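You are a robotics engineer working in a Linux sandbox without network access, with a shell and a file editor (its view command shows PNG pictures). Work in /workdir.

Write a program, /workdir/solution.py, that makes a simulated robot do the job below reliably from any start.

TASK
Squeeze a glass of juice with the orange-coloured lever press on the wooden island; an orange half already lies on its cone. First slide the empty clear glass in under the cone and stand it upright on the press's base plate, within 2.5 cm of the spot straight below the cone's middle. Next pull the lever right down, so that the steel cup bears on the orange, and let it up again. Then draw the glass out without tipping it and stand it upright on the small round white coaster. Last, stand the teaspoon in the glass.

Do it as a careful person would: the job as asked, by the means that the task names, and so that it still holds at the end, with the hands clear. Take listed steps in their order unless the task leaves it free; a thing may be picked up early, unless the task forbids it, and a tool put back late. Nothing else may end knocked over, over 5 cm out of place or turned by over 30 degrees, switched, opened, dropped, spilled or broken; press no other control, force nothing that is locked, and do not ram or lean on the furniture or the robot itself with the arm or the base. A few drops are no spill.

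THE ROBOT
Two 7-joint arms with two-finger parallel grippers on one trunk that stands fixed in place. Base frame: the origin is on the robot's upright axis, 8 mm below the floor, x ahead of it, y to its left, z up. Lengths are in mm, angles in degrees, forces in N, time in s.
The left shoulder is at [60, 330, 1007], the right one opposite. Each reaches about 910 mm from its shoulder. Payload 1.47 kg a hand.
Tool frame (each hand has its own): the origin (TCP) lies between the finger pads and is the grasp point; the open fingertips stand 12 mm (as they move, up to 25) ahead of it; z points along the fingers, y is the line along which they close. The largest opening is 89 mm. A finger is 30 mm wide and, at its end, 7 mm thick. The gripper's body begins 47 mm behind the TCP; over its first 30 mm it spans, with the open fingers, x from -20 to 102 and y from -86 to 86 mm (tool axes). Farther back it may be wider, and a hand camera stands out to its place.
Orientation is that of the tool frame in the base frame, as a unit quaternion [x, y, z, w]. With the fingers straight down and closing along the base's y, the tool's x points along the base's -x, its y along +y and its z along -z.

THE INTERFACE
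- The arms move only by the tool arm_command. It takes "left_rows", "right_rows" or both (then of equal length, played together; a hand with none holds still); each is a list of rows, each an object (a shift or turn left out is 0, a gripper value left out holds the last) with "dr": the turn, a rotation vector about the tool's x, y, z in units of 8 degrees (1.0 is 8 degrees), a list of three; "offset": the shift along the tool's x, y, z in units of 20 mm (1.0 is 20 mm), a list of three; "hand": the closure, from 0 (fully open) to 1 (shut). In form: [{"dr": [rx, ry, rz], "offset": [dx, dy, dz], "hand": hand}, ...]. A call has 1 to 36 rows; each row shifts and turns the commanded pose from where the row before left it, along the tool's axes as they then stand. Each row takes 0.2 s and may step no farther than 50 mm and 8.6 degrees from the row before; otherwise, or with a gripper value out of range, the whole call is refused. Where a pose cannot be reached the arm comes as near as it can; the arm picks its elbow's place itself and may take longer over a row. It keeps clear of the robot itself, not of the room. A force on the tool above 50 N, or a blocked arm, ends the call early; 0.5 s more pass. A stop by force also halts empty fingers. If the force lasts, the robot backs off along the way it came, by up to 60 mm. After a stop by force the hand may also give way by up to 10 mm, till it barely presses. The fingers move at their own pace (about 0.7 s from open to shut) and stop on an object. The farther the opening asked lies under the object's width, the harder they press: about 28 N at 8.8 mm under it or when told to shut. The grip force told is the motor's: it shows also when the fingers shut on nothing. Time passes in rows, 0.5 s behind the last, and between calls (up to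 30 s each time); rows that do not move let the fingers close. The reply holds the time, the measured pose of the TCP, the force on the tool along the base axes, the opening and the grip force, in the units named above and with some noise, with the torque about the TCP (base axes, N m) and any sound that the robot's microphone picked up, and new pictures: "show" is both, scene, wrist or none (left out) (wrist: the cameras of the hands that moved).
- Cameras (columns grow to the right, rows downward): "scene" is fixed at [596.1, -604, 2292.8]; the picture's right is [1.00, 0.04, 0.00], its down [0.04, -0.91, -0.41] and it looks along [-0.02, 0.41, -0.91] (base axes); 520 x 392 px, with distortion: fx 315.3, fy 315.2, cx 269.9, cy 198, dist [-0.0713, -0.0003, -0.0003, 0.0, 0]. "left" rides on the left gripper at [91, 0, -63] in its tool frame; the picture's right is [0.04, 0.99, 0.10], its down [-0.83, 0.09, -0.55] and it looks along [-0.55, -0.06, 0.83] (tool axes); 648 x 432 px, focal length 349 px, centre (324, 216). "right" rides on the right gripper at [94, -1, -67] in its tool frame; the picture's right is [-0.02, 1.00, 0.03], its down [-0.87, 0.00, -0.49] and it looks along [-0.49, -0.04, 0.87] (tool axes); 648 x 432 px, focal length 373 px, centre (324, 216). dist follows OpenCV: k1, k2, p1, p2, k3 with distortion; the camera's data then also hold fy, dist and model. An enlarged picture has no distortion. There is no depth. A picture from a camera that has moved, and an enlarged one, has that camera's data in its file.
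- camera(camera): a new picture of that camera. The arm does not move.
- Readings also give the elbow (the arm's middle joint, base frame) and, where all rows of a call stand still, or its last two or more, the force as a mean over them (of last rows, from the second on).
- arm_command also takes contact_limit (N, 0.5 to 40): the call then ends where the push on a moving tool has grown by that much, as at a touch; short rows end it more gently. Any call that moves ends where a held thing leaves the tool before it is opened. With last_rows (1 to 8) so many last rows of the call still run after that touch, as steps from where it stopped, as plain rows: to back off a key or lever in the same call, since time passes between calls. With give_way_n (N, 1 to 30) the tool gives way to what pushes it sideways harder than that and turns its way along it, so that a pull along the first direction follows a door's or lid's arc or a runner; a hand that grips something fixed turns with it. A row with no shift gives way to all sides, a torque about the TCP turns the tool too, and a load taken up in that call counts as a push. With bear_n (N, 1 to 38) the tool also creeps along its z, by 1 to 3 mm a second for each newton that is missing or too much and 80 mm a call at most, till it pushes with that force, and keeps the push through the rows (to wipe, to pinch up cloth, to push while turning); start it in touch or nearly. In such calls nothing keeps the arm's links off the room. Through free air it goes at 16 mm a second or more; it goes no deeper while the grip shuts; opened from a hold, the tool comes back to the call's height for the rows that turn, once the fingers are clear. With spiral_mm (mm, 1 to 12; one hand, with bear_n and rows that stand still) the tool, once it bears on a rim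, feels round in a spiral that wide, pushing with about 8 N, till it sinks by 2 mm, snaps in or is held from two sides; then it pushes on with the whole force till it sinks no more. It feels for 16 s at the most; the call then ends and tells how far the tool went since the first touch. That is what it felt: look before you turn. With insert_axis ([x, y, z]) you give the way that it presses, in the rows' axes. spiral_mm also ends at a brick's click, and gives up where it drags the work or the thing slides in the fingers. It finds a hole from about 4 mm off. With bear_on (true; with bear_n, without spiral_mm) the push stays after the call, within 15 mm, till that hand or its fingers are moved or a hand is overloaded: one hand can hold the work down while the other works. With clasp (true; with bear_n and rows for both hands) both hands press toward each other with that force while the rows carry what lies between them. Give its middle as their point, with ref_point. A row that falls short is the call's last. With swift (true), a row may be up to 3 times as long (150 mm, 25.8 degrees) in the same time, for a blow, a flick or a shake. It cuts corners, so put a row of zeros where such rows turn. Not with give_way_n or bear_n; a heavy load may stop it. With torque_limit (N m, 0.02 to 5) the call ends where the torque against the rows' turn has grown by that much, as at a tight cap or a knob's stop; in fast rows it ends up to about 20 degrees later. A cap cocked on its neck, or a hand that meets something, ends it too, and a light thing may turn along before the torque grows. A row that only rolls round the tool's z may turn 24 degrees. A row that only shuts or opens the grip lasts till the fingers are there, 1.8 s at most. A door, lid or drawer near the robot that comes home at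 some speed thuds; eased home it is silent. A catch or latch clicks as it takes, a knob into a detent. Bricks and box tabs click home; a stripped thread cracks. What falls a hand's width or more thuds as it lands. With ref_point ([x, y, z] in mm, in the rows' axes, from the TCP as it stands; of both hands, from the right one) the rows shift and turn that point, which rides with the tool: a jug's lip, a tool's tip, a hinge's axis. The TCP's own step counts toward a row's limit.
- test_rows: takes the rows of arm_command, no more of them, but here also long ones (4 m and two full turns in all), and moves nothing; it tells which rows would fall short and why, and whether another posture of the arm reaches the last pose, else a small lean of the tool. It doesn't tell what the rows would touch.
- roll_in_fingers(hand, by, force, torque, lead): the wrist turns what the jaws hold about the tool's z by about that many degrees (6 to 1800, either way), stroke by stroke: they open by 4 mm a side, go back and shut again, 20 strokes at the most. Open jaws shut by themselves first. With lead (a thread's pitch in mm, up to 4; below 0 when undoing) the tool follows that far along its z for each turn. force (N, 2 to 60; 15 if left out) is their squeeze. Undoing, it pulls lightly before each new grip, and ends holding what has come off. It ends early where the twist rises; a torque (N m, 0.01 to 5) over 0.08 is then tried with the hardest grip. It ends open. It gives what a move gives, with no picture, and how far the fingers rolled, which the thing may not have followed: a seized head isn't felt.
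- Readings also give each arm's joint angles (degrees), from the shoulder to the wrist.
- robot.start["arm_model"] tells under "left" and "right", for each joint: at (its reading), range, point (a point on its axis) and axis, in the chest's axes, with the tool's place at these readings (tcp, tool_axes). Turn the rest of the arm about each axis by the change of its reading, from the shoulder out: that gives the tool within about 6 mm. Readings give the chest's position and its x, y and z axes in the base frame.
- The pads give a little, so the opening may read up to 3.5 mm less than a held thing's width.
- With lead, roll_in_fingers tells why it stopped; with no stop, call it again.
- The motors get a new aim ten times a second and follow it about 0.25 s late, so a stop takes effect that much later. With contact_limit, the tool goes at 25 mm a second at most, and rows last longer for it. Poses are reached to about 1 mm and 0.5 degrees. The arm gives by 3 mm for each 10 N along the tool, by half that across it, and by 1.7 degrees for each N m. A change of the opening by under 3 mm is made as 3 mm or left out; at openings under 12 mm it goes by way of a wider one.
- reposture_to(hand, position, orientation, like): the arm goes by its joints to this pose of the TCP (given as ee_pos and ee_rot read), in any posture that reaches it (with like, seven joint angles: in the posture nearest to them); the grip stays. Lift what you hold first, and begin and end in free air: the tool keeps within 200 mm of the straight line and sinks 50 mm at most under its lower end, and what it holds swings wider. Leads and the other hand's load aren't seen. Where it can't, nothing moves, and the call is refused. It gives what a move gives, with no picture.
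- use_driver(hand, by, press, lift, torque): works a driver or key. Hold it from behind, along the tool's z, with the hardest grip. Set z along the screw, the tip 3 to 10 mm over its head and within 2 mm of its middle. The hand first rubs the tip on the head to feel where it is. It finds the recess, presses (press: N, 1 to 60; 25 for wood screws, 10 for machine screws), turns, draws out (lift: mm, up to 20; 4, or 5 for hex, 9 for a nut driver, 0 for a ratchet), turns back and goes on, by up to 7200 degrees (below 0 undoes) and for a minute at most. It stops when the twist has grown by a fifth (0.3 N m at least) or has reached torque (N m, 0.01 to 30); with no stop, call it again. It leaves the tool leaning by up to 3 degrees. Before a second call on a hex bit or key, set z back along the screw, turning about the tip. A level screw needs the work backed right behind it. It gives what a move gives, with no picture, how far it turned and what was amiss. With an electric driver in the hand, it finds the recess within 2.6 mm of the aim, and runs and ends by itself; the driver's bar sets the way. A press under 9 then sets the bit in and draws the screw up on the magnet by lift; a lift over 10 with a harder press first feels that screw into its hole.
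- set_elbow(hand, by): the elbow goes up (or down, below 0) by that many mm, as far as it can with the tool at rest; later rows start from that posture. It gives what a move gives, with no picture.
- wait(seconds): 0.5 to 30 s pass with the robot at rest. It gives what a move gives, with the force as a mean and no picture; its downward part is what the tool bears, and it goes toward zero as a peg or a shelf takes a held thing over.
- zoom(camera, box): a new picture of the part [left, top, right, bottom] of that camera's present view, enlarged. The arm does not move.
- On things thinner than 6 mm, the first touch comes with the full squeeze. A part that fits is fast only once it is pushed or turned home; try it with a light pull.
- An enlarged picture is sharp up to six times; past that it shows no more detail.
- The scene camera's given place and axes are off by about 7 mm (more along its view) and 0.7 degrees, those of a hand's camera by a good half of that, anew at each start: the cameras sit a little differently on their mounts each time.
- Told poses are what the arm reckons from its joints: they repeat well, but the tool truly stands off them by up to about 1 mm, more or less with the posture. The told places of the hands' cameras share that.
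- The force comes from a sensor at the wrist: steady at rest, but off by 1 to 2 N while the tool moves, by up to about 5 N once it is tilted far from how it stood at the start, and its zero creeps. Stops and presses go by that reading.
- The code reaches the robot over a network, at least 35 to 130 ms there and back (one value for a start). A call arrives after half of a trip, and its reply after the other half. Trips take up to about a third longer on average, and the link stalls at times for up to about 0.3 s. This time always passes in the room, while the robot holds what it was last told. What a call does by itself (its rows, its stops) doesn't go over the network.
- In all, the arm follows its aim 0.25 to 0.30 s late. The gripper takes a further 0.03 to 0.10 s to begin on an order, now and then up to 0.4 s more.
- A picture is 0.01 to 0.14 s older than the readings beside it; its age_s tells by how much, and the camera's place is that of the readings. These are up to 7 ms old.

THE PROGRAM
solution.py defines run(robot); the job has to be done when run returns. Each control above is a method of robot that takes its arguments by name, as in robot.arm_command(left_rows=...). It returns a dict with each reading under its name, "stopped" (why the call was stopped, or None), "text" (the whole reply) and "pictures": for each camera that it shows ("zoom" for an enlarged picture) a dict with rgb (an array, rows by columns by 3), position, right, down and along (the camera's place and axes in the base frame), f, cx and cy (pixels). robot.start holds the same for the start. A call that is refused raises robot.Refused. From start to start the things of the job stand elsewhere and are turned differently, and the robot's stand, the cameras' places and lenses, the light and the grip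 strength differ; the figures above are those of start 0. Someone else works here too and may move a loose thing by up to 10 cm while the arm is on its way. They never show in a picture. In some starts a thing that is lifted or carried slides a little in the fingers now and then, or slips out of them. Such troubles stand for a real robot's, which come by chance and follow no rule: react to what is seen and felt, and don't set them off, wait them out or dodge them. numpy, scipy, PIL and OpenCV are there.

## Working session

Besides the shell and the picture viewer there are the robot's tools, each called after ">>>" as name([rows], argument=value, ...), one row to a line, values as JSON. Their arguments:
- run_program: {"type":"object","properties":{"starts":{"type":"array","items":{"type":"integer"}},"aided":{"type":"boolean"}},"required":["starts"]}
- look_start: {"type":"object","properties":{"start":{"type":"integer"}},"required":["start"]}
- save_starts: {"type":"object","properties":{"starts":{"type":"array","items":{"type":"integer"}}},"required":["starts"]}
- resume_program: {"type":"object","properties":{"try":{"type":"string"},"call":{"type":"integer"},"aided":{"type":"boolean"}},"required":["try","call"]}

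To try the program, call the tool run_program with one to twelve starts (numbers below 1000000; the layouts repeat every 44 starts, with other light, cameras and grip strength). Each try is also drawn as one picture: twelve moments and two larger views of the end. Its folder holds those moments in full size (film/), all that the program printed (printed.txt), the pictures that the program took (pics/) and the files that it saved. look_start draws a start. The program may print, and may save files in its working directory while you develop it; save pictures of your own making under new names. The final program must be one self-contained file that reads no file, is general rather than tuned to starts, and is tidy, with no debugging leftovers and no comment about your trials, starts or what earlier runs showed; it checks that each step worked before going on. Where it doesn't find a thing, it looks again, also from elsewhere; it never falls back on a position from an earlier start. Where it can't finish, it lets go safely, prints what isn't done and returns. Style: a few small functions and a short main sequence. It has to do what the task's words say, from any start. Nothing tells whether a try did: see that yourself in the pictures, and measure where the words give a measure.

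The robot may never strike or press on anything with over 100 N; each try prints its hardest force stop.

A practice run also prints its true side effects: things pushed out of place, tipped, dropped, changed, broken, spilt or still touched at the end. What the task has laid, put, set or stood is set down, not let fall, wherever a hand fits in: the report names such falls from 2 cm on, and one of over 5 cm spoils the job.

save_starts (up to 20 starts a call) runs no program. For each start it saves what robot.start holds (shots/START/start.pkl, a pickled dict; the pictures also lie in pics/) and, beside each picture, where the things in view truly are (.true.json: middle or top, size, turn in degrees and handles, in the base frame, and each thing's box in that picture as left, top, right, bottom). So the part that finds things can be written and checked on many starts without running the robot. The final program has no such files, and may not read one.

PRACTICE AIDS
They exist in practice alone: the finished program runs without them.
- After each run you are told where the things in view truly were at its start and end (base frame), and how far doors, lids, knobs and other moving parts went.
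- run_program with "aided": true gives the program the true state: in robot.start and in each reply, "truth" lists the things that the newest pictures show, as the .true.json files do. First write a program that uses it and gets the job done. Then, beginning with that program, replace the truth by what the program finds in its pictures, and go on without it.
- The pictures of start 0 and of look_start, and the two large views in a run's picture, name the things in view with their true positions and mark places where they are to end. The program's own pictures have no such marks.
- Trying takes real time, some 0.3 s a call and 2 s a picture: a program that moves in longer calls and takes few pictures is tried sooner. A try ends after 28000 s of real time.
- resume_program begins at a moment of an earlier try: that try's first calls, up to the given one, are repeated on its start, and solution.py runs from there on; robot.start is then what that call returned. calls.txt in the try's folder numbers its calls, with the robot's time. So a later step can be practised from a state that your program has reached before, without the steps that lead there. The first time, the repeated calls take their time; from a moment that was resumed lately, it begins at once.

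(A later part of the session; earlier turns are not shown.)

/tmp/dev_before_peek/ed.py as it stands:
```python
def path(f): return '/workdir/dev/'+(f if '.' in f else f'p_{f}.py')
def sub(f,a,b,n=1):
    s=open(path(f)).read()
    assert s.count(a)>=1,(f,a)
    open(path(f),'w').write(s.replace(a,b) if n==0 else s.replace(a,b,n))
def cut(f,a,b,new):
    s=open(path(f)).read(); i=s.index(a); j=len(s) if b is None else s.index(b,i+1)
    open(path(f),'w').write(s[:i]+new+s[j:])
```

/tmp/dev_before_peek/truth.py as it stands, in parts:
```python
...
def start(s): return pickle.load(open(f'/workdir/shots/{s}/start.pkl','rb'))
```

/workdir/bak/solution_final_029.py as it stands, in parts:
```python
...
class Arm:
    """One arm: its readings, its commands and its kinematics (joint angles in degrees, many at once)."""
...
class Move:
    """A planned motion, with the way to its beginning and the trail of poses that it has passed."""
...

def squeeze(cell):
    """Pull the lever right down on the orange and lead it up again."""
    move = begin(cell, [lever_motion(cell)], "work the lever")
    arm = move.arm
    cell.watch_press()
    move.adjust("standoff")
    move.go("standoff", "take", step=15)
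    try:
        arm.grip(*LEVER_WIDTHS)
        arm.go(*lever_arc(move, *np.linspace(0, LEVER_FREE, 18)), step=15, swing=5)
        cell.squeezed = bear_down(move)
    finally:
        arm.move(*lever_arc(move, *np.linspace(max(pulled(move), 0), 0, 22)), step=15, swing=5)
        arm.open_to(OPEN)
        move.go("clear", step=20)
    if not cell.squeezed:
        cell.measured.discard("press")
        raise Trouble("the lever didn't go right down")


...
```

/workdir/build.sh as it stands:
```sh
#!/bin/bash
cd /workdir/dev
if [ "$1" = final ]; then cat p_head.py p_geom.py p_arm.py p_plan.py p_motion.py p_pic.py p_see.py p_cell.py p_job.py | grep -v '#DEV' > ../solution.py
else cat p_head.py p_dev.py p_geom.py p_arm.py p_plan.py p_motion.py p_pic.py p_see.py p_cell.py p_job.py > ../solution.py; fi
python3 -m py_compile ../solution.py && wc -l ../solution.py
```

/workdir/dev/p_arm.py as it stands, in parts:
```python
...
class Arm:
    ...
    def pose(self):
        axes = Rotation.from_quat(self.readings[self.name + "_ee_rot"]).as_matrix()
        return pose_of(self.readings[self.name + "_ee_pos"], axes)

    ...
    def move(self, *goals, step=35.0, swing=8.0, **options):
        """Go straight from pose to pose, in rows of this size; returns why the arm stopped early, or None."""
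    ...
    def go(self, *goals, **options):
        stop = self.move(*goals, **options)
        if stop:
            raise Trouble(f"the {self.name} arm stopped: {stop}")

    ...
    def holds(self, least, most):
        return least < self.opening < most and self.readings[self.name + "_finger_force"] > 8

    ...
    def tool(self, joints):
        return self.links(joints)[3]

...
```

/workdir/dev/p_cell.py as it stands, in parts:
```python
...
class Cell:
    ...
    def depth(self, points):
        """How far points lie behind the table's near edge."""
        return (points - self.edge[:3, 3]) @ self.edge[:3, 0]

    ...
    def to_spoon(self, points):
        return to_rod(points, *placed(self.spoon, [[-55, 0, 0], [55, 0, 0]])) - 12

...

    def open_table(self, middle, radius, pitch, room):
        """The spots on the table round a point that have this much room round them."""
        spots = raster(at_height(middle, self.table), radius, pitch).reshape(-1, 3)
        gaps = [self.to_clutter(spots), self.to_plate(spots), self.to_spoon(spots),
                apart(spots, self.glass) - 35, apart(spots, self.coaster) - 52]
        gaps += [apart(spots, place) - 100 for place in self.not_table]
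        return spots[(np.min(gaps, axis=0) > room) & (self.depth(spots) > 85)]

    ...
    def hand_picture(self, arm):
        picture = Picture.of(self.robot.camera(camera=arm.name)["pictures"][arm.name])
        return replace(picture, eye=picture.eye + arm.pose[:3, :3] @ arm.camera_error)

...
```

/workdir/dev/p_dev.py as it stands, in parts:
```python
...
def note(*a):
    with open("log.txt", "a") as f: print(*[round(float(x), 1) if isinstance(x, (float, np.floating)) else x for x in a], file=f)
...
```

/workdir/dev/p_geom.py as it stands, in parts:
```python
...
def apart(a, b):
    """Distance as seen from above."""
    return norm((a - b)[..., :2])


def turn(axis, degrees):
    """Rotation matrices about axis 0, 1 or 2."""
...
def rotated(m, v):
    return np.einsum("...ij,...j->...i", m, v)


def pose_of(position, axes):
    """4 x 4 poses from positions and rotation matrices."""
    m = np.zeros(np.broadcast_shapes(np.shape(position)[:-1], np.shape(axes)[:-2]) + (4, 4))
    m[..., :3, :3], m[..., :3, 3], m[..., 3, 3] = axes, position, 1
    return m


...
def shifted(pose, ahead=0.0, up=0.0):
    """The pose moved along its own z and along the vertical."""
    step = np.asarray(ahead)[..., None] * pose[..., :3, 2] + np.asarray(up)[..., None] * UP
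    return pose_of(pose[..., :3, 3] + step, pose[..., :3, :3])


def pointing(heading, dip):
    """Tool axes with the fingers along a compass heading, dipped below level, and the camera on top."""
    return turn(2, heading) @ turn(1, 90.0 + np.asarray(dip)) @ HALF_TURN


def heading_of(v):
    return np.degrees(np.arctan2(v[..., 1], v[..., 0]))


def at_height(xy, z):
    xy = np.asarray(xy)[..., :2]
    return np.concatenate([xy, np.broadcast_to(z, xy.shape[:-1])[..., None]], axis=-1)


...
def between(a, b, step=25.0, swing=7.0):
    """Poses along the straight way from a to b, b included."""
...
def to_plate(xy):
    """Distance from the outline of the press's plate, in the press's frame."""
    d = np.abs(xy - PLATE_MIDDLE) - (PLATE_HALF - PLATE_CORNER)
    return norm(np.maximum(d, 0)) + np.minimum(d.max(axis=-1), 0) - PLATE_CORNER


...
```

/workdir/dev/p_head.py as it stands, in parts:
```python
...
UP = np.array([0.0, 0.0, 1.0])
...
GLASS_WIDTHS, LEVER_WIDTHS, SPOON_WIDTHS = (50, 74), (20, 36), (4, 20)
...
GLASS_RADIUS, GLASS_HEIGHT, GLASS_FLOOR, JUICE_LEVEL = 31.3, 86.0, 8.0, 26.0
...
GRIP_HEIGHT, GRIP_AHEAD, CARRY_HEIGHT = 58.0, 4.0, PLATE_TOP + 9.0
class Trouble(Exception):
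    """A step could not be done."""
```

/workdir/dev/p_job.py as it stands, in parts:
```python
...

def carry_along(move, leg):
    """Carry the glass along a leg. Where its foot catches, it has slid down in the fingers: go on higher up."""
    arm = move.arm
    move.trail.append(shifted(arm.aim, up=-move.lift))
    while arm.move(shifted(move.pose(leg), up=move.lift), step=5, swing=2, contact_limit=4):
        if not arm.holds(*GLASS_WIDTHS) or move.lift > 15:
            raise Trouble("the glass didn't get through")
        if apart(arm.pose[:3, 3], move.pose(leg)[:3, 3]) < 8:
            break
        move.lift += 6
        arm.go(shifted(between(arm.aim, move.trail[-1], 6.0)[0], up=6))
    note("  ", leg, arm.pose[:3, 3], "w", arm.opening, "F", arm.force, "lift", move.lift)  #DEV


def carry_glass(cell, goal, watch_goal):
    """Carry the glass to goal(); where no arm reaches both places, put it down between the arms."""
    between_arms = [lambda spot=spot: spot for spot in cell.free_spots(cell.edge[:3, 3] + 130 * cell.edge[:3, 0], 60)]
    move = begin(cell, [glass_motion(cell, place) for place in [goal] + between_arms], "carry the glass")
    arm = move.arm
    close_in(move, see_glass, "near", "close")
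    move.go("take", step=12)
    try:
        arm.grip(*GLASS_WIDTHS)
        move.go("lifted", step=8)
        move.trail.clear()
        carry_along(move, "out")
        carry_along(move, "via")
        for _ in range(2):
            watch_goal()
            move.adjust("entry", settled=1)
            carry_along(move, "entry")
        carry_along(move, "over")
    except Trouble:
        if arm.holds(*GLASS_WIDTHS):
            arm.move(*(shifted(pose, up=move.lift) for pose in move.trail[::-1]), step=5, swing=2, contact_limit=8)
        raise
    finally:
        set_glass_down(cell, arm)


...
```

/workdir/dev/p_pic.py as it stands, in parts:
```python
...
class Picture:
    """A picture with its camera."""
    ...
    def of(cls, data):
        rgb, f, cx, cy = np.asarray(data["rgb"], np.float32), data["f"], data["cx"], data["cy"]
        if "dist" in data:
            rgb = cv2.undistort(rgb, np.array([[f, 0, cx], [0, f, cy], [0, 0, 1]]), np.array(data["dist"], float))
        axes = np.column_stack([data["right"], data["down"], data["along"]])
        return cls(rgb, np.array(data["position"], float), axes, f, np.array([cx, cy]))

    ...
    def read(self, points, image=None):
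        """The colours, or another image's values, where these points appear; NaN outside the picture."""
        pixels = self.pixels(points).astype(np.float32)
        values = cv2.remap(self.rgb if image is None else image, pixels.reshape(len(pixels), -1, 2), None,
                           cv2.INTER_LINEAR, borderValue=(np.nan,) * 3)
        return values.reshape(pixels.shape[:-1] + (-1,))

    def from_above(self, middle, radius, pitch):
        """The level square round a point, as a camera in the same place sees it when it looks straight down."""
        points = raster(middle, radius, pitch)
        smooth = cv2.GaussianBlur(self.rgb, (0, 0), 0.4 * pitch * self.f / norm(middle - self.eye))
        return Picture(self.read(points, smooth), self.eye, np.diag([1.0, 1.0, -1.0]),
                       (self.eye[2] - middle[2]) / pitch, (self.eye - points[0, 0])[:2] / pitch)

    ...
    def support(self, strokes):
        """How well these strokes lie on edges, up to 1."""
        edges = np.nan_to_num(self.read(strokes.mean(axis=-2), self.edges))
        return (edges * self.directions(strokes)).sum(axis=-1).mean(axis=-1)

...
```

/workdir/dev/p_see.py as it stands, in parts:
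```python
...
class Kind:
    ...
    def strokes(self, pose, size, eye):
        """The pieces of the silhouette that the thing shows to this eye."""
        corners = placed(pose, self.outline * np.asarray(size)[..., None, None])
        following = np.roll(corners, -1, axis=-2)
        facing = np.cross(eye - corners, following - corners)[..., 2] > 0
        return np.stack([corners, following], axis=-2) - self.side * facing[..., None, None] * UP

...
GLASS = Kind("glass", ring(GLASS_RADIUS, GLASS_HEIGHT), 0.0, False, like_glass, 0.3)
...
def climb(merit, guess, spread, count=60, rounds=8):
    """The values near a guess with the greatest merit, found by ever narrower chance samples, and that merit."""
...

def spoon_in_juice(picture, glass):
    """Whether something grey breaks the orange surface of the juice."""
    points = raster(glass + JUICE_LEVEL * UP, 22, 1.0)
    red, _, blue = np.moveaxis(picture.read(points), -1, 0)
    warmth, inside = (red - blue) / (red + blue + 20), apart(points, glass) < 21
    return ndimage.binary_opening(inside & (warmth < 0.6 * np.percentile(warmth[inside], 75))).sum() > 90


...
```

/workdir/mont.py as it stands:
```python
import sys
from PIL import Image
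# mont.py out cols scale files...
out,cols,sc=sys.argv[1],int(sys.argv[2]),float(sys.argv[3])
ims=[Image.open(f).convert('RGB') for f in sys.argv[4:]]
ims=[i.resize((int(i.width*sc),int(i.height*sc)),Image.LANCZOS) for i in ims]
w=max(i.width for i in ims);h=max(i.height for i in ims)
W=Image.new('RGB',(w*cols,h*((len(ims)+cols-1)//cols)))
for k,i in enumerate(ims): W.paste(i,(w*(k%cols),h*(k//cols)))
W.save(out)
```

View /workdir/pics/m41.png

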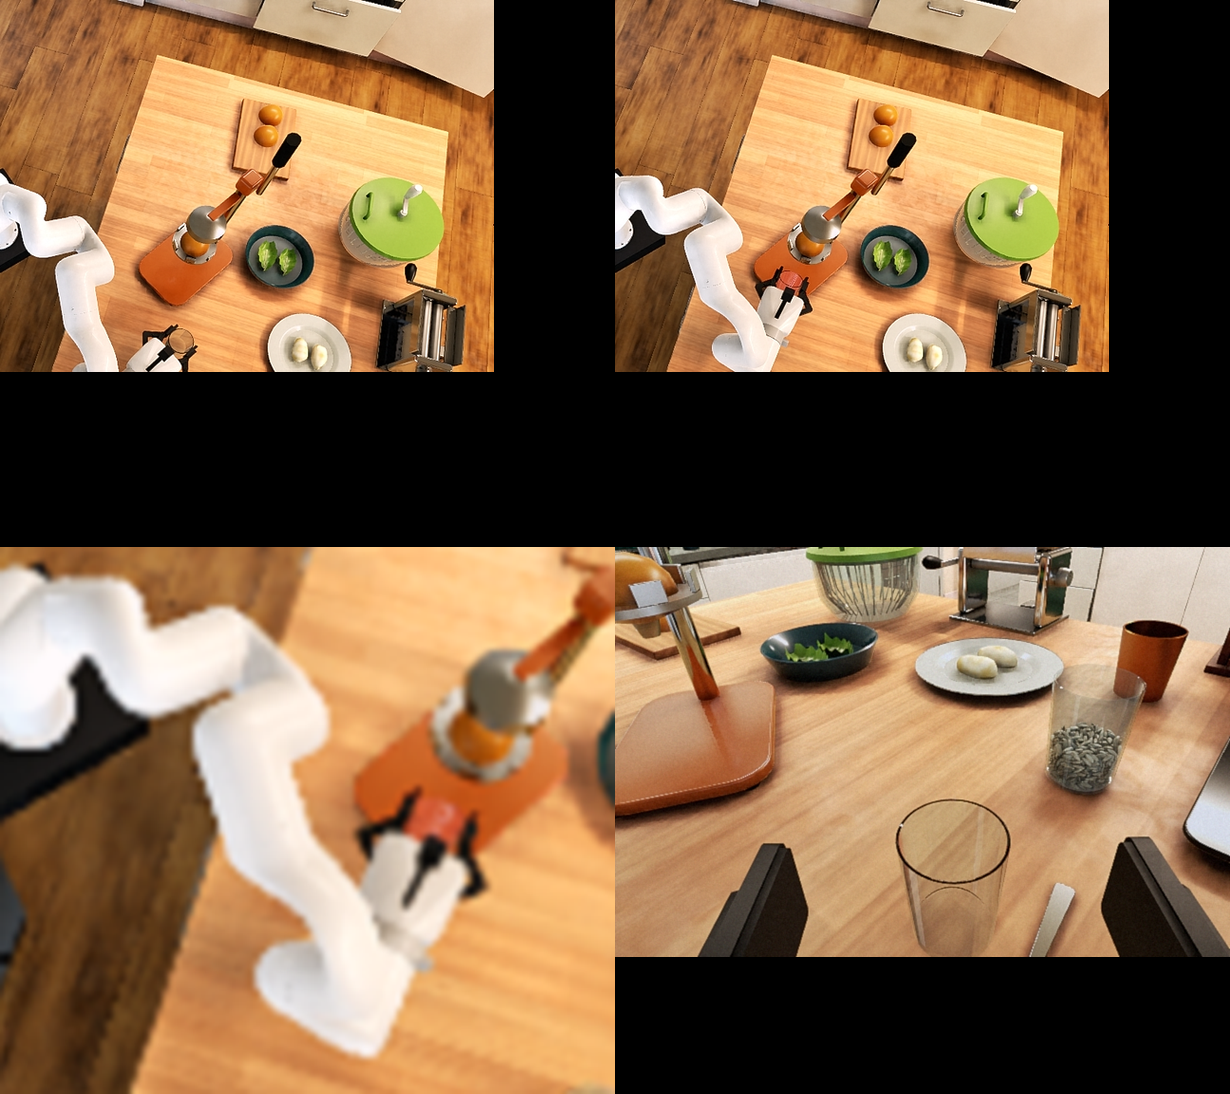

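```bash
cd /workdir && cmp solution.py bak/solution_final_029.py && cat > solution.py <<'E'
def run(robot):
    s = robot.start
    print("stopped", s.get("stopped"), "tcp", s["left_ee_pos"], "w", s["left_width"], "F", s["left_force"], "M", s["left_moment"], "grip", s["left_finger_force"])
    r = robot.camera(camera="left")
    print([t for t in r["truth"] if "glass" in str(t)])
E
```

```text
(no output)
```

>>> resume_program(try="029_start41", call=68, aided=true)

```text
start 41: the program ran to its end; ended at 102 s after 1 calls; force stops 0; side effects: juice glass is still touched; picture: runs/030_start41/film.png
truly, at the start (base frame, mm): juice glass middle [746.0, 453.0, 949.0], turned 109.0 degrees; citrus press cup stand top [503.0, 680.0, 925.0], turned -172.0 degrees; citrus press lever middle [523.0, 770.0, 1420.0], turned to -0.0 degrees (shut 0.0, open 85.0); coaster middle [808.0, 228.0, 910.0], turned -86.0 degrees; teaspoon middle [792.0, 380.0, 910.0], turned -131.0 degrees; juice glass top [746.0, 453.0, 915.0], turned 109.0 degrees; citrus press cup middle [502.0, 686.0, 1200.0], slid to 0.0 (shut 0.0, open 78.0); orange half middle [503.0, 680.0, 1097.0], turned 118.0 degrees
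truly, at the end (base frame, mm): juice glass middle [726.0, 475.0, 949.0], turned 109.0 degrees; citrus press cup stand top [503.0, 680.0, 925.0], turned -172.0 degrees; citrus press lever middle [523.0, 770.0, 1420.0], turned to -0.0 degrees (shut 0.0, open 85.0); coaster middle [808.0, 228.0, 910.0], turned -86.0 degrees; teaspoon middle [792.0, 380.0, 910.0], turned -131.0 degrees; juice glass top [726.0, 474.0, 915.0], turned 109.0 degrees; rice beaker middle [902.0, 549.0, 957.0], turned 103.0 degrees; orange half middle [503.0, 680.0, 1097.0], turned 118.0 degrees; citrus press middle [501.0, 700.0, 1094.0], turned 8.0 degrees; kitchen scale middle [1064.0, 446.0, 916.0], turned -51.0 degrees; piece of pasta dough middle [866.0, 801.0, 925.0], turned 132.0 degrees; citrus press cup middle [502.0, 686.0, 1200.0], slid to 0.0 (shut 0.0, open 78.0); lunch plate middle [886.0, 816.0, 916.0], turned 129.0 degrees; copper beaker middle [1058.0, 698.0, 950.0], turned 129.0 degrees; piece of pasta dough middle [908.0, 829.0, 925.0], turned 129.0 degrees; prep bowl middle [1074.0, 196.0, 942.0], turned 129.0 degrees
truly, parts that move: citrus press lever turns from 0 (shut) to 85 (open) degrees: -0 at the start, -0 to -0 on the way, -0 at the end; citrus press cup slides from 0 (shut) to 78 (open) mm: 0 at the start, 0 to 0 on the way, 0 at the end; cutlery drawer slides from 0 (shut) to 360 (open) mm: 0 at the start, 0 to 0 on the way, 0 at the end; spice drawer slides from 0 (shut) to 360 (open) mm: 0 at the start, 0 to 0 on the way, 0 at the end; utensil drawer slides from 0 (shut) to 360 (open) mm: 0 at the start, 0 to 0 on the way, 0 at the end
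stopped stopped in row 8 (left hand): the force on the tool changed by as much as was asked; the commanded pose now lies on the row's line, as far along as the tool got tcp [725.3, 466.5, 994.9] w 62.3 F [-0.5, -0.6, 0.2] M [0.01, 0.04, 0.02] grip 28.2
[{'name': 'juice glass', 'centre': [726.0, 475.0, 949.0], 'size': [64.0, 62.0, 85.0], 'yaw': 109.0, 'tilt': 0, 'foot_top_z': [907.0, 992.0]}, {'name': 'juice glass', 'top': [726.0, 474.0, 915.0], 'size': [37.0, 37.0], 'yaw': 109.0}]
```

>>> resume_program(try="029_start41", call=72, aided=true)

```text
start 41: the program ran to its end; ended at 113 s after 1 calls; force stops 0; side effects: juice glass is still touched; picture: runs/031_start41/film.png
truly, at the start (base frame, mm): juice glass middle [746.0, 453.0, 949.0], turned 109.0 degrees; citrus press cup stand top [503.0, 680.0, 925.0], turned -172.0 degrees; citrus press lever middle [523.0, 770.0, 1420.0], turned to -0.0 degrees (shut 0.0, open 85.0); coaster middle [808.0, 228.0, 910.0], turned -86.0 degrees; teaspoon middle [792.0, 380.0, 910.0], turned -131.0 degrees; juice glass top [746.0, 453.0, 915.0], turned 109.0 degrees; citrus press cup middle [502.0, 686.0, 1200.0], slid to 0.0 (shut 0.0, open 78.0); orange half middle [503.0, 680.0, 1097.0], turned 118.0 degrees
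truly, at the end (base frame, mm): juice glass middle [577.0, 576.0, 965.0], turned 148.0 degrees; citrus press cup stand top [503.0, 680.0, 925.0], turned -172.0 degrees; citrus press lever middle [523.0, 770.0, 1420.0], turned to -0.0 degrees (shut 0.0, open 85.0); coaster middle [808.0, 228.0, 910.0], turned -86.0 degrees; teaspoon middle [792.0, 380.0, 910.0], turned -131.0 degrees; orange half middle [503.0, 680.0, 1097.0], turned 118.0 degrees; citrus press middle [501.0, 700.0, 1094.0], turned 8.0 degrees; citrus press cup middle [502.0, 686.0, 1200.0], slid to 0.0 (shut 0.0, open 78.0); spice drawer middle [579.0, 503.0, 752.0], slid to 0.0 (shut 0.0, open 360.0); lettuce leaf middle [611.0, 902.0, 927.0], turned 133.0 degrees; rice beaker middle [902.0, 549.0, 957.0], turned 103.0 degrees; salad dish middle [634.0, 920.0, 927.0], turned 129.0 degrees; lettuce leaf middle [656.0, 938.0, 926.0], turned 129.0 degrees; piece of pasta dough middle [866.0, 801.0, 925.0], turned 132.0 degrees; lunch plate middle [886.0, 816.0, 916.0], turned 129.0 degrees; piece of pasta dough middle [908.0, 829.0, 925.0], turned 129.0 degrees
truly, parts that move: citrus press lever turns from 0 (shut) to 85 (open) degrees: -0 at the start, -0 to -0 on the way, -0 at the end; citrus press cup slides from 0 (shut) to 78 (open) mm: 0 at the start, 0 to 0 on the way, 0 at the end; spice drawer slides from 0 (shut) to 360 (open) mm: 0 at the start, 0 to 0 on the way, 0 at the end
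stopped stopped in row 29 (left hand): the force on the tool changed by as much as was asked; the commanded pose now lies on the row's line, as far along as the tool got tcp [567.3, 589.4, 1002.2] w 62.1 F [-0.2, -0.9, -1.5] M [0.04, -0.01, -0.05] grip 28.2
[{'name': 'juice glass', 'centre': [577.0, 576.0, 965.0], 'size': [64.0, 62.0, 85.0], 'yaw': 148.0, 'tilt': 32, 'foot_top_z': [907.0, 1022.0]}, {'name': 'juice glass', 'top': [587.0, 562.0, 936.0], 'size': [37.0, 37.0], 'yaw': 148.0}]
```

>>> resume_program(try="029_start41", call=79, aided=true)

```text
start 41: the program ran to its end; ended at 124 s after 1 calls; force stops 0; side effects: juice glass is still touched; picture: runs/032_start41/film.png
truly, at the start (base frame, mm): juice glass middle [746.0, 453.0, 949.0], turned 109.0 degrees; citrus press cup stand top [503.0, 680.0, 925.0], turned -172.0 degrees; citrus press lever middle [523.0, 770.0, 1420.0], turned to -0.0 degrees (shut 0.0, open 85.0); coaster middle [808.0, 228.0, 910.0], turned -86.0 degrees; teaspoon middle [792.0, 380.0, 910.0], turned -131.0 degrees; juice glass top [746.0, 453.0, 915.0], turned 109.0 degrees; citrus press cup middle [502.0, 686.0, 1200.0], slid to 0.0 (shut 0.0, open 78.0); orange half middle [503.0, 680.0, 1097.0], turned 118.0 degrees
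truly, at the end (base frame, mm): juice glass middle [513.0, 663.0, 974.0], turned 151.0 degrees; citrus press lever middle [523.0, 770.0, 1420.0], turned to -0.0 degrees (shut 0.0, open 85.0); coaster middle [808.0, 228.0, 910.0], turned -86.0 degrees; teaspoon middle [792.0, 380.0, 910.0], turned -131.0 degrees; citrus press middle [501.0, 700.0, 1094.0], turned 8.0 degrees; orange half middle [503.0, 680.0, 1097.0], turned 118.0 degrees; citrus press cup middle [502.0, 686.0, 1200.0], slid to 0.0 (shut 0.0, open 78.0); lettuce leaf middle [611.0, 902.0, 927.0], turned 133.0 degrees; salad dish middle [634.0, 920.0, 927.0], turned 129.0 degrees; lettuce leaf middle [656.0, 938.0, 926.0], turned 129.0 degrees; spice drawer middle [579.0, 503.0, 752.0], slid to 0.0 (shut 0.0, open 360.0); piece of pasta dough middle [866.0, 801.0, 925.0], turned 132.0 degrees; lunch plate middle [886.0, 816.0, 916.0], turned 129.0 degrees; rice beaker middle [902.0, 549.0, 957.0], turned 103.0 degrees; piece of pasta dough middle [908.0, 829.0, 925.0], turned 129.0 degrees
truly, parts that move: citrus press lever turns from 0 (shut) to 85 (open) degrees: -0 at the start, -0 to -0 on the way, -0 at the end; citrus press cup slides from 0 (shut) to 78 (open) mm: 0 at the start, 0 to 0 on the way, 0 at the end; spice drawer slides from 0 (shut) to 360 (open) mm: 0 at the start, 0 to 0 on the way, 0 at the end
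stopped None tcp [503.9, 674.0, 1011.0] w 62.1 F [0.2, -0.6, -1.3] M [0.01, 0.0, 0.0] grip 28.2
[{'name': 'juice glass', 'centre': [513.0, 663.0, 974.0], 'size': [64.0, 62.0, 85.0], 'yaw': 151.0, 'tilt': 33, 'foot_top_z': [916.0, 1032.0]}, {'name': 'juice glass', 'top': [524.0, 648.0, 945.0], 'size': [37.0, 37.0], 'yaw': 151.0}]
```

```bash
cd /workdir && cp bak/solution_final_029.py solution.py
grep -h "   down" runs/0{1[4-9],2[0-8]}_start*/log.txt | awk '{print $2, int($3+100.5)-100}' | sort -k2 -n | uniq -c | tr '\n' ';'; echo; grep -E "lift [1-9]" runs/0{1[4-9],2[0-8]}_start*/log.txt | cut -c1-140 | head -30; grep -E "   down" runs/0{1[4-9],2[0-8]}_start*/log.txt | awk '$4>2.5||$4<-2.5' | cut -c1-120; grep -A16 "STEP put_glass_on_coaster" runs/028_start71/log.txt | cut -c1-120
```

```text
      1 False -6;      1 True -6;      5 True -3;      9 True -2;     12 True -1;     58 True 0;     42 True 1;      7 True 2;      6 True 3;      2 True 4;      3 True 5;      1 True 7;      1 True 11;      1 True 12;      1 True 13;      1 True 14;      3 True 15;      1 True 36;
runs/018_start15/log.txt:   via [ 539.8 -585.1  996.5] w 64.4 F [-0.6  0.6 -1.4] lift 6.0
runs/018_start15/log.txt:   entry [ 590.9 -604.7 1000.9] w 64.4 F [ 0.2  0.8 -1.7] lift 6.0
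runs/018_start15/log.txt:   entry [ 590.7 -604.8 1000.6] w 64.4 F [ 0.   0.3 -1.9] lift 6.0
runs/018_start15/log.txt:   over [ 642.7 -545.3  996.6] w 64.4 F [-0.1  0.6 -1.8] lift 6.0
runs/018_start27/log.txt:   via [673.1 250.8 988.5] w 61.6 F [ 0.8  2.2 -0.8] lift 6.0
runs/018_start27/log.txt:   entry [684.1  40.4 988.2] w 61.6 F [-0.1  2.6 -0.9] lift 6.0
runs/018_start27/log.txt:   entry [684.2  41.1 988.3] w 61.6 F [-0.2  2.4 -1. ] lift 6.0
runs/018_start27/log.txt:   over [684.2  41.  988.3] w 61.6 F [-0.1  2.4 -1. ] lift 6.0
runs/019_start26/log.txt:   out [ 703.3  148.9 1000. ] w 63.7 F [-0.7 -0.6 -2.1] lift 6.0
runs/019_start26/log.txt:   via [726.5  36.1 995.5] w 63.7 F [-0.7 -0.7 -2. ] lift 6.0
runs/019_start26/log.txt:   entry [ 811.1 -101.4  996.2] w 62.9 F [-0.8 -0.8 -2. ] lift 6.0
runs/019_start26/log.txt:   entry [ 810.9 -101.2  996.1] w 62.9 F [-0.5 -0.8 -1.8] lift 6.0
runs/019_start26/log.txt:   over [ 810.9 -101.2  996.1] w 62.9 F [-0.7 -1.  -1.8] lift 6.0
runs/024_start48/log.txt:   via [512.8 129.5 981.3] w 63.4 F [ 0.4 -0.1 -2.2] lift 6.0
runs/024_start48/log.txt:   entry [ 538.2 -227.9  983.6] w 63.4 F [ 0.4  0.  -2.2] lift 6.0
runs/024_start48/log.txt:   entry [ 538.1 -227.6  983.5] w 63.4 F [ 0.3  0.2 -2.2] lift 6.0
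runs/024_start48/log.txt:   over [ 538.1 -227.6  983.5] w 63.4 F [ 0.3  0.2 -2.3] lift 6.0
runs/024_start49/log.txt:   via [ 497.3 -308.   997.1] w 61.1 F [-0.2  0.  -2. ] lift 12.0
runs/024_start58/log.txt:   out [ 608.5 -376.  1002.4] w 66.3 F [-0.1  2.1 -2.1] lift 6.0
runs/024_start58/log.txt:   via [ 504.8 -583.3  997.1] w 66.3 F [-0.7  2.3 -1.4] lift 6.0
runs/024_start58/log.txt:   entry [ 403.1 -805.4  995.6] w 66.0 F [-0.8  1.3 -0.7] lift 6.0
runs/024_start58/log.txt:   entry [ 403.2 -805.1  995.6] w 66.0 F [-0.9  1.3 -0.7] lift 6.0
runs/024_start58/log.txt:   over [ 403.2 -805.1  995.6] w 66.0 F [-0.8  1.2 -0.7] lift 6.0
runs/015_start9/log.txt:   down True 2.6 [ 0.5 -0.1  0.4]
runs/017_start12/log.txt:   down True 15.1 [ 0.7 -0.1  0.4]
runs/017_start15/log.txt:   down True 10.7 [0.2 0.5 0.7]
runs/017_start17/log.txt:   down True 6.6 [-0.1 -0.3 -1.3]
runs/018_start15/log.txt:   down True 12.1 [-0.1  0.6  0.2]
runs/018_start27/log.txt:   down True -2.6 [ 0.7 -1.2  2.9]
runs/018_start27/log.txt:   down True 15.0 [0.  2.2 0.7]
runs/019_start26/log.txt:   down True 5.2 [-0.4 -0.9  0.4]
runs/024_start48/log.txt:   down True 13.7 [ 0.7  0.2 -0.7]
runs/024_start49/log.txt:   down True 35.5 [-0.1 -0.5 -0.4]
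runs/024_start56/log.txt:   down False -6.5 [-0.9 -0.3 -1. ]
runs/024_start58/log.txt:   down True 12.7 [-0.4  1.1  1.4]
runs/024_start94/log.txt:   down True 2.9 [ 0.3 -0.1  0.3]
runs/026_start45/log.txt:   down True 3.5 [-0.4 -1.2 -2.2]
runs/026_start46/log.txt:   down True -2.6 [-1.2 -1.  -0.7]
runs/026_start50/log.txt:   down True 2.7 [ 0.1 -0.6  1.2]
runs/026_start93/log.txt:   down True 4.8 [ 0.2  0.1 -0.2]
runs/027_start51/log.txt:   down True -3.4 [ 0.4  0.3 -0.5]
runs/027_start53/log.txt:   down True -3.4 [-1.5  0.6 -1.2]
runs/027_start53/log.txt:   down True 3.2 [ 0.7  0.2 -0.1]
runs/027_start54/log.txt:   down True 4.9 [ 0.5 -0.5  0.2]
runs/027_start55/log.txt:   down True -2.9 [-1.5 -2.8  0.2]
runs/027_start60/log.txt:   down True 15.0 [ 0.4  0.3 -0.2]
runs/028_start69/log.txt:   down True 2.6 [-0.4 -1.  -0.2]
runs/028_start71/log.txt:   down True -6.4 [ 0.2 -0.1  0.2]
runs/028_start71/log.txt:   down True 2.8 [0.1 0.  0.3]
runs/028_start71/log.txt:   down True 4.3 [ 0.7  1.5 -0.5]
STEP put_glass_on_coaster 283.5
NOPLAN glass_motion
plan glass_motion left 3.6 400 [0.51, 0.29, -0.75, -0.67, 0.25, 0.96]
      see glass hand [753.7 410.3 916. ] off [-0.7  0.1] h 0.0 size 1.008 score 0.56
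   near [714.3 337.6 985.7] w 88.7 F [-0.1  0.1  0.3]
      see glass hand [755.6 412.9 916. ] off [1.8 2.6] h 0.0 size 0.972 score 0.59
   close [730.8 368.5 978.8] w 88.7 F [-0.4  0.4  0.1]
      see glass hand [753.9 410.3 916. ] off [-1.6 -2.6] h 0.0 size 0.987 score 0.56
   take [751.1 408.8 976.5] w 88.7 F [-0.4  0.2  0. ]
   grip 62.0 22.9 [-0.2  0.1  0.1]
   lifted [750.9 408.7 985.2] w 62.0 F [-0.2  0.2 -1.8]
   out [714.1 337.7 990.1] w 62.0 F [-0.2  0.3 -1.7] lift 0.0
   via [622.5 130.9 985.5] w 62.0 F [-0.1 -0.1 -1.6] lift 0.0
      see coaster scene [879.6 -98.5 898. ] off [ 0.  -0.1] h 0.0 size 1.035 score 0.83
   entry [682.3  31.8 986. ] w 62.0 F [-0.2  0.1 -1.5] lift 0.0
      see coaster scene [879.7 -98.5 898. ] off [0. 0.] h 0.0 size 1.036 score 0.83
   entry [682.5  31.9 985.8] w 62.0 F [-0.1  0.1 -1.6] lift 0.0
--
STEP put_glass_on_coaster 342.7
plan glass_motion right 1.9 400 [0.48, 0.21, 0.12, 0.44, -0.54, -0.6]
      see glass hand [687.   29.1 898. ] off [ 0.  -4.2] h 0.0 size 0.993 score 0.59
   near [674.4 -49.9 968.9] w 88.7 F [ 0.7  0.6 -0.5]
      see glass hand [687.5  31.1 898. ] off [0.5 2.1] h 0.0 size 0.980 score 0.58
   close [679.  -15.6 962.3] w 88.7 F [ 0.6  0.3 -0.4]
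      see glass hand [688.1  31.7 898. ] off [0.6 0.5] h 0.0 size 0.980 score 0.61
   take [686.4  31.8 959.9] w 88.7 F [ 0.6  0.5 -0.3]
   grip 62.0 22.9 [ 0.7  0.5 -0.3]
   lifted [686.2  31.8 987.2] w 62.0 F [ 0.3  0.5 -2.7]
   out [686.3  31.7 987. ] w 62.0 F [ 0.4  0.5 -2.6] lift 0.0
   via [779.  -21.8 987.7] w 61.7 F [ 0.1  0.9 -2.5] lift 0.0
      see coaster scene [879.5 -98.6 898. ] off [-0.1 -0.1] h 0.0 size 1.036 score 0.83
   entry [874.9 -96.9 986.2] w 61.7 F [ 0.1  0.9 -2.3] lift 0.0
      see coaster scene [ 806.  -152.1  898. ] off [-73.4 -53.6] h 0.0 size 0.911 score 0.07
   entry [874.8 -96.8 986.5] w 61.7 F [ 0.1  0.8 -2.4] lift 0.0
   over [874.8 -96.8 986.5] w 61.7 F [ 0.1  0.9 -2.5] lift 0.0
```

```bash
cd /workdir && ls runs/03[012]_start41/pics; python3 mont.py pics/m41b.png 2 1.0 $(ls runs/030_start41/pics/*left.png | tail -1) $(ls runs/031_start41/pics/*left.png | tail -1) $(ls runs/032_start41/pics/*left.png | tail -1)
```

```text
runs/030_start41/pics:
084_left.json
084_left.png

runs/031_start41/pics:
090_left.json
090_left.png

runs/032_start41/pics:
099_left.json
099_left.png
```

View /workdir/pics/m41b.png

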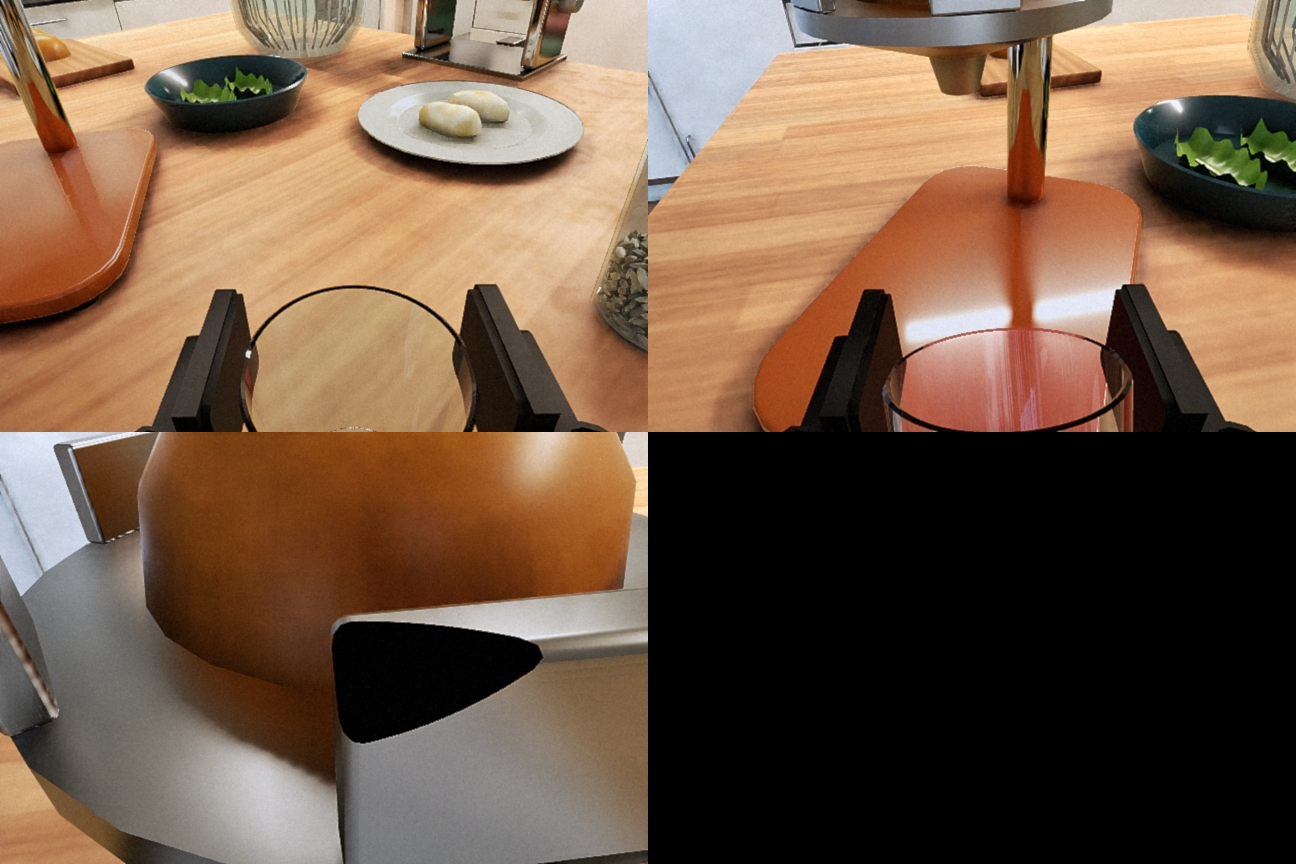

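```bash
cd /workdir && cat dev/ed.py dev/p_dev.py && python3 - <<'E'
exec(open('dev/ed.py').read())
sub('see','''def spoon_in_juice(picture, glass):''','''def seat_of_glass(picture, tool, width):
    """How far a glass of this width has slid down and tilted in the fingers, or None if its rim doesn't show."""
    def fit(samples):
        axes = turn(2, heading_of(tool[:3, 2])) @ turn(1, samples[:, 3])
        foot = grip + rotated(axes, samples[:, :3] - GRIP_HEIGHT * UP)
        return view.support(GLASS.strokes(pose_of(foot, axes), width / 2 / GLASS_RADIUS, view.eye))

    grip = shifted(tool, GRIP_AHEAD)[:3, 3]
    view = picture.from_above(grip, 110.0, 1.2)
    fits = [climb(fit, np.array([0.0, 0.0, -slide, 0.0]), [3, 1, 4, 3 + slide / 2], 100) for slide in range(0, 40, 8)]
    (_, _, rise, tilt), score = max(fits, key=lambda pair: pair[1])
    note("      seat %.1f %.1f score %.2f" % (-rise, tilt, score), max(fits, key=lambda pair: pair[1])[0][:2], np.round([f[1] for f in fits], 2).tolist())  #DEV
    return (-rise, abs(tilt)) if score > 0.45 else None


def spoon_in_juice(picture, glass):''')
sub('cell','''    def open_table(self,''','''    def is_level(self, point):
        """Whether the glass would stand squarely below this point."""
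        foot = at_height(point, self.table)
        gaps = [abs(self.to_plate(foot)), abs(apart(foot, self.coaster) - 50), self.to_spoon(foot), self.depth(foot) - 25]
        return min(gaps) > 38

    def open_table(self,''')
cut('job','def carry_along(move, leg):','def carry_glass(','''def watch_glass(move, stopped):
    """Hold the glass as much higher as it has slid down in the fingers; out of sight, a stop is taken for a slide."""
    arm = move.arm
    if not arm.holds(*GLASS_WIDTHS):
        raise Trouble("the glass has slipped out of the fingers")
    slide, tilt = seat_of_glass(move.cell.hand_picture(arm), arm.pose, arm.opening) or (move.lift + 6 * stopped, 0)
    if "truth" in arm.robot.start: note("      TRUE", [(round(arm.pose[2, 3] - GRIP_HEIGHT - t["centre"][2] + t["size"][2] / 2, 1), t["tilt"]) for t in arm.robot.camera(camera=arm.name)["truth"] if t["name"] == "juice glass" and "tilt" in t], "cone %.0f" % apart(arm.pose[:3, 3], move.cell.spot))  #DEV
    if slide > move.lift + 4:
        arm.go(shifted(arm.aim, up=slide - move.lift), step=8)
        move.lift = slide
    if slide > 20 or tilt > 10:
        raise Trouble("the glass has slipped in the fingers")


def carry_along(move, leg):
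    """Carry the glass along a leg, bit by bit, and see after each bit how it sits in the fingers."""
    arm, stops = move.arm, 0
    bits = between(shifted(arm.aim, up=-move.lift), move.pose(leg), 30.0, 12.0)
    while bits:
        move.trail.append(shifted(arm.aim, up=-move.lift))
        stopped = bool(arm.move(shifted(bits[0], up=move.lift), step=5, swing=2, contact_limit=4))
        watch_glass(move, stopped)
        stops += stopped
        if stops > 3:
            raise Trouble("the glass didn't get through")
        if not stopped or apart(arm.pose[:3, 3], bits[0][:3, 3]) < 8:
            bits.pop(0)
    note("  ", leg, arm.pose[:3, 3], "w", arm.opening, "F", arm.force, "lift", move.lift)  #DEV


''')
sub('job','''        if arm.holds(*GLASS_WIDTHS):
            arm.move(*(shifted(pose, up=move.lift) for pose in move.trail[::-1]), step=5, swing=2, contact_limit=8)
''','''        while move.trail and arm.holds(*GLASS_WIDTHS) and not cell.is_level(arm.pose[:3, 3]):
            arm.move(shifted(move.trail.pop(), up=move.lift), step=5, swing=2, contact_limit=8)
''')
E
grep -n -B3 -A3 "^def carry_glass" dev/p_job.py; ./build.sh; cat > dev/t_seat.py <<'E'
import sys, json, time, numpy as np
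sys.path.insert(0,'/workdir')
from PIL import Image
import solution as S
S.note=lambda *a: print(*[np.round(x,1) if isinstance(x,np.ndarray) else x for x in a])
def load(f):
    j=json.load(open(f[:-4]+'.json')); j['rgb']=np.array(Image.open(f).convert('RGB')); return S.Picture.of(j)
for f,tcp,w in (('030_start41/pics/084_left.png',[725.3,466.5,994.9],62.3),('031_start41/pics/090_left.png',[567.3,589.4,1002.2],62.1),('032_start41/pics/099_left.png',[503.9,674,1011],62.1)):
    p=load('/workdir/runs/'+f); tool=S.pose_of(tcp,S.pointing(S.heading_of(tcp-p.eye),3.0))
    for _ in range(4):
        t=time.time(); r=S.seat_of_glass(p,tool,w)
    print(r,time.time()-t)
E
OMP_NUM_THREADS=1 python3 dev/t_seat.py
```

```text
def path(f): return '/workdir/dev/'+(f if '.' in f else f'p_{f}.py')
def sub(f,a,b,n=1):
    s=open(path(f)).read()
    assert s.count(a)>=1,(f,a)
    open(path(f),'w').write(s.replace(a,b) if n==0 else s.replace(a,b,n))
def cut(f,a,b,new):
    s=open(path(f)).read(); i=s.index(a); j=len(s) if b is None else s.index(b,i+1)
    open(path(f),'w').write(s[:i]+new+s[j:])


import time as _time
np.set_printoptions(precision=1, suppress=True, linewidth=170)
_N = [0]
def note(*a):
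    with open("log.txt", "a") as f: print(*[round(float(x), 1) if isinstance(x, (float, np.floating)) else x for x in a], file=f)
def draw_map(cell, verdict, taken, picture=None):
    im = np.nan_to_num((picture or cell.scene).from_above(cell.table * UP, MAP_RADIUS, MAP_PITCH).rgb); im[taken & ~ndimage.binary_erosion(taken)] = [0, 255, 255]
    hid = verdict == HIDDEN; im[hid & ~ndimage.binary_erosion(hid)] = [0, 0, 255]
    im[np.abs(cell.depth(cell.places)) < 3] = [255, 0, 255]
    if cell.blind_spot is not None: im[apart(cell.places, cell.blind_spot) < 12] = [0, 255, 0]
    _N[0] += 1; cv2.imwrite("map%d.png" % _N[0], im[::-1, 220:, ::-1].clip(0, 255).astype(np.uint8))
    return im[::-1, 220:]
130-    note("  ", leg, arm.pose[:3, 3], "w", arm.opening, "F", arm.force, "lift", move.lift)  #DEV
131-
132-
133:def carry_glass(cell, goal, watch_goal):
134-    """Carry the glass to goal(); where no arm reaches both places, put it down between the arms."""
135-    between_arms = [lambda spot=spot: spot for spot in cell.free_spots(cell.edge[:3, 3] + 130 * cell.edge[:3, 0], 60)]
136-    move = begin(cell, [glass_motion(cell, place) for place in [goal] + between_arms], "carry the glass")
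1625 ../solution.py
      seat 33.8 -0.4 score 0.34 [ 6.5 -1. ] [0.12, 0.08, 0.34, 0.34, 0.34]
      seat 36.0 -6.1 score 0.34 [ 4.4 -0.8] [0.11, 0.1, 0.31, 0.33, 0.34]
      seat 31.2 2.1 score 0.34 [ 5.3 -0.8] [0.12, 0.12, 0.31, 0.34, 0.32]
      seat 33.5 -1.1 score 0.34 [ 5.6 -1. ] [0.12, 0.12, 0.32, 0.34, 0.34]
None 0.08837056159973145
      seat 27.5 29.6 score 0.14 [-1.7 -1.9] [0.12, 0.09, 0.08, 0.14, 0.12]
      seat 35.8 18.9 score 0.12 [2.7 1.7] [0.11, 0.08, 0.08, 0.1, 0.12]
      seat 34.4 25.7 score 0.15 [8.4 1.5] [0.12, 0.08, 0.08, 0.14, 0.15]
      seat 34.3 26.5 score 0.16 [9.5 1.7] [0.12, 0.08, 0.08, 0.14, 0.16]
None 0.08729290962219238
      seat -8.4 4.1 score 0.11 [ 7.3 -0.9] [0.11, -0.01, 0.07, 0.07, 0.05]
      seat -7.2 7.0 score 0.13 [6.  0.4] [0.13, -0.01, 0.07, 0.05, 0.04]
      seat -8.8 4.3 score 0.12 [ 7. -0.] [0.12, -0.01, 0.06, 0.07, 0.04]
      seat -8.9 4.5 score 0.12 [6.7 0. ] [0.12, -0.01, 0.07, 0.06, 0.05]
None 0.09512066841125488
```

```bash
cd /workdir && cat > dev/e6.py <<'E'


import pickle
_DATA, _S = [], [0.0, 0]
_grip = Arm.grip
def _high_grip(self, least, most):
    if least == GLASS_WIDTHS[0]:
        k = int(self.robot.start["pictures"]["scene"]["position"][0]) + _S[1]
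        _S[0] = [0.0, 14.0, 6.0, 26.0, 0.0, 18.0, 11.0][k % 7]; _S[1] += 1
        note("HIGH", _S[0])
        self.go(shifted(self.aim, up=_S[0]), step=8)
    _grip(self, least, most)
Arm.grip = _high_grip
_go = Move.go
def _go2(self, *legs, **o):
    if legs == ("lifted",):
        self.lift = _S[0] if _S[1] > 1 else max(_S[0] - 15, 0)
        return self.arm.go(shifted(self.pose("lifted"), up=self.lift), **o)
    _go(self, *legs, **o)
Move.go = _go2
def watch_glass(move, stopped):
    arm = move.arm
    r = arm.robot.camera(camera=arm.name)
    t = [t for t in r["truth"] if t["name"] == "juice glass" and "tilt" in t]
    _DATA.append(dict(pic=r["pictures"][arm.name], err=arm.pose[:3, :3] @ arm.camera_error, tool=arm.pose, width=arm.opening, truth=t, cone=apart(arm.pose[:3, 3], move.cell.spot), s=_S[0]))
    pickle.dump(_DATA, open("seat.pkl", "wb"))
    note("   bit", stopped, arm.force, t and t[0]["tilt"], "plate %.0f" % move.cell.to_plate(arm.pose[:3, 3]))
    if t and t[0]["tilt"] > 7:
        arm.go(shifted(arm.aim, up=15), step=8); move.lift += 15
        raise Trouble("tilted")
def squeeze(cell):
    if _S[1] % 2: return _squeeze(cell)
    cell.squeezed = True
def put_spoon_in_glass(cell):
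    raise Trouble("nowhere")
E
sed -i 's/^def squeeze(cell):/_squeeze = squeeze\ndef squeeze(cell):/' dev/e6.py; ./build.sh && cat dev/e6.py >> solution.py
```

```text
1625 ../solution.py
```

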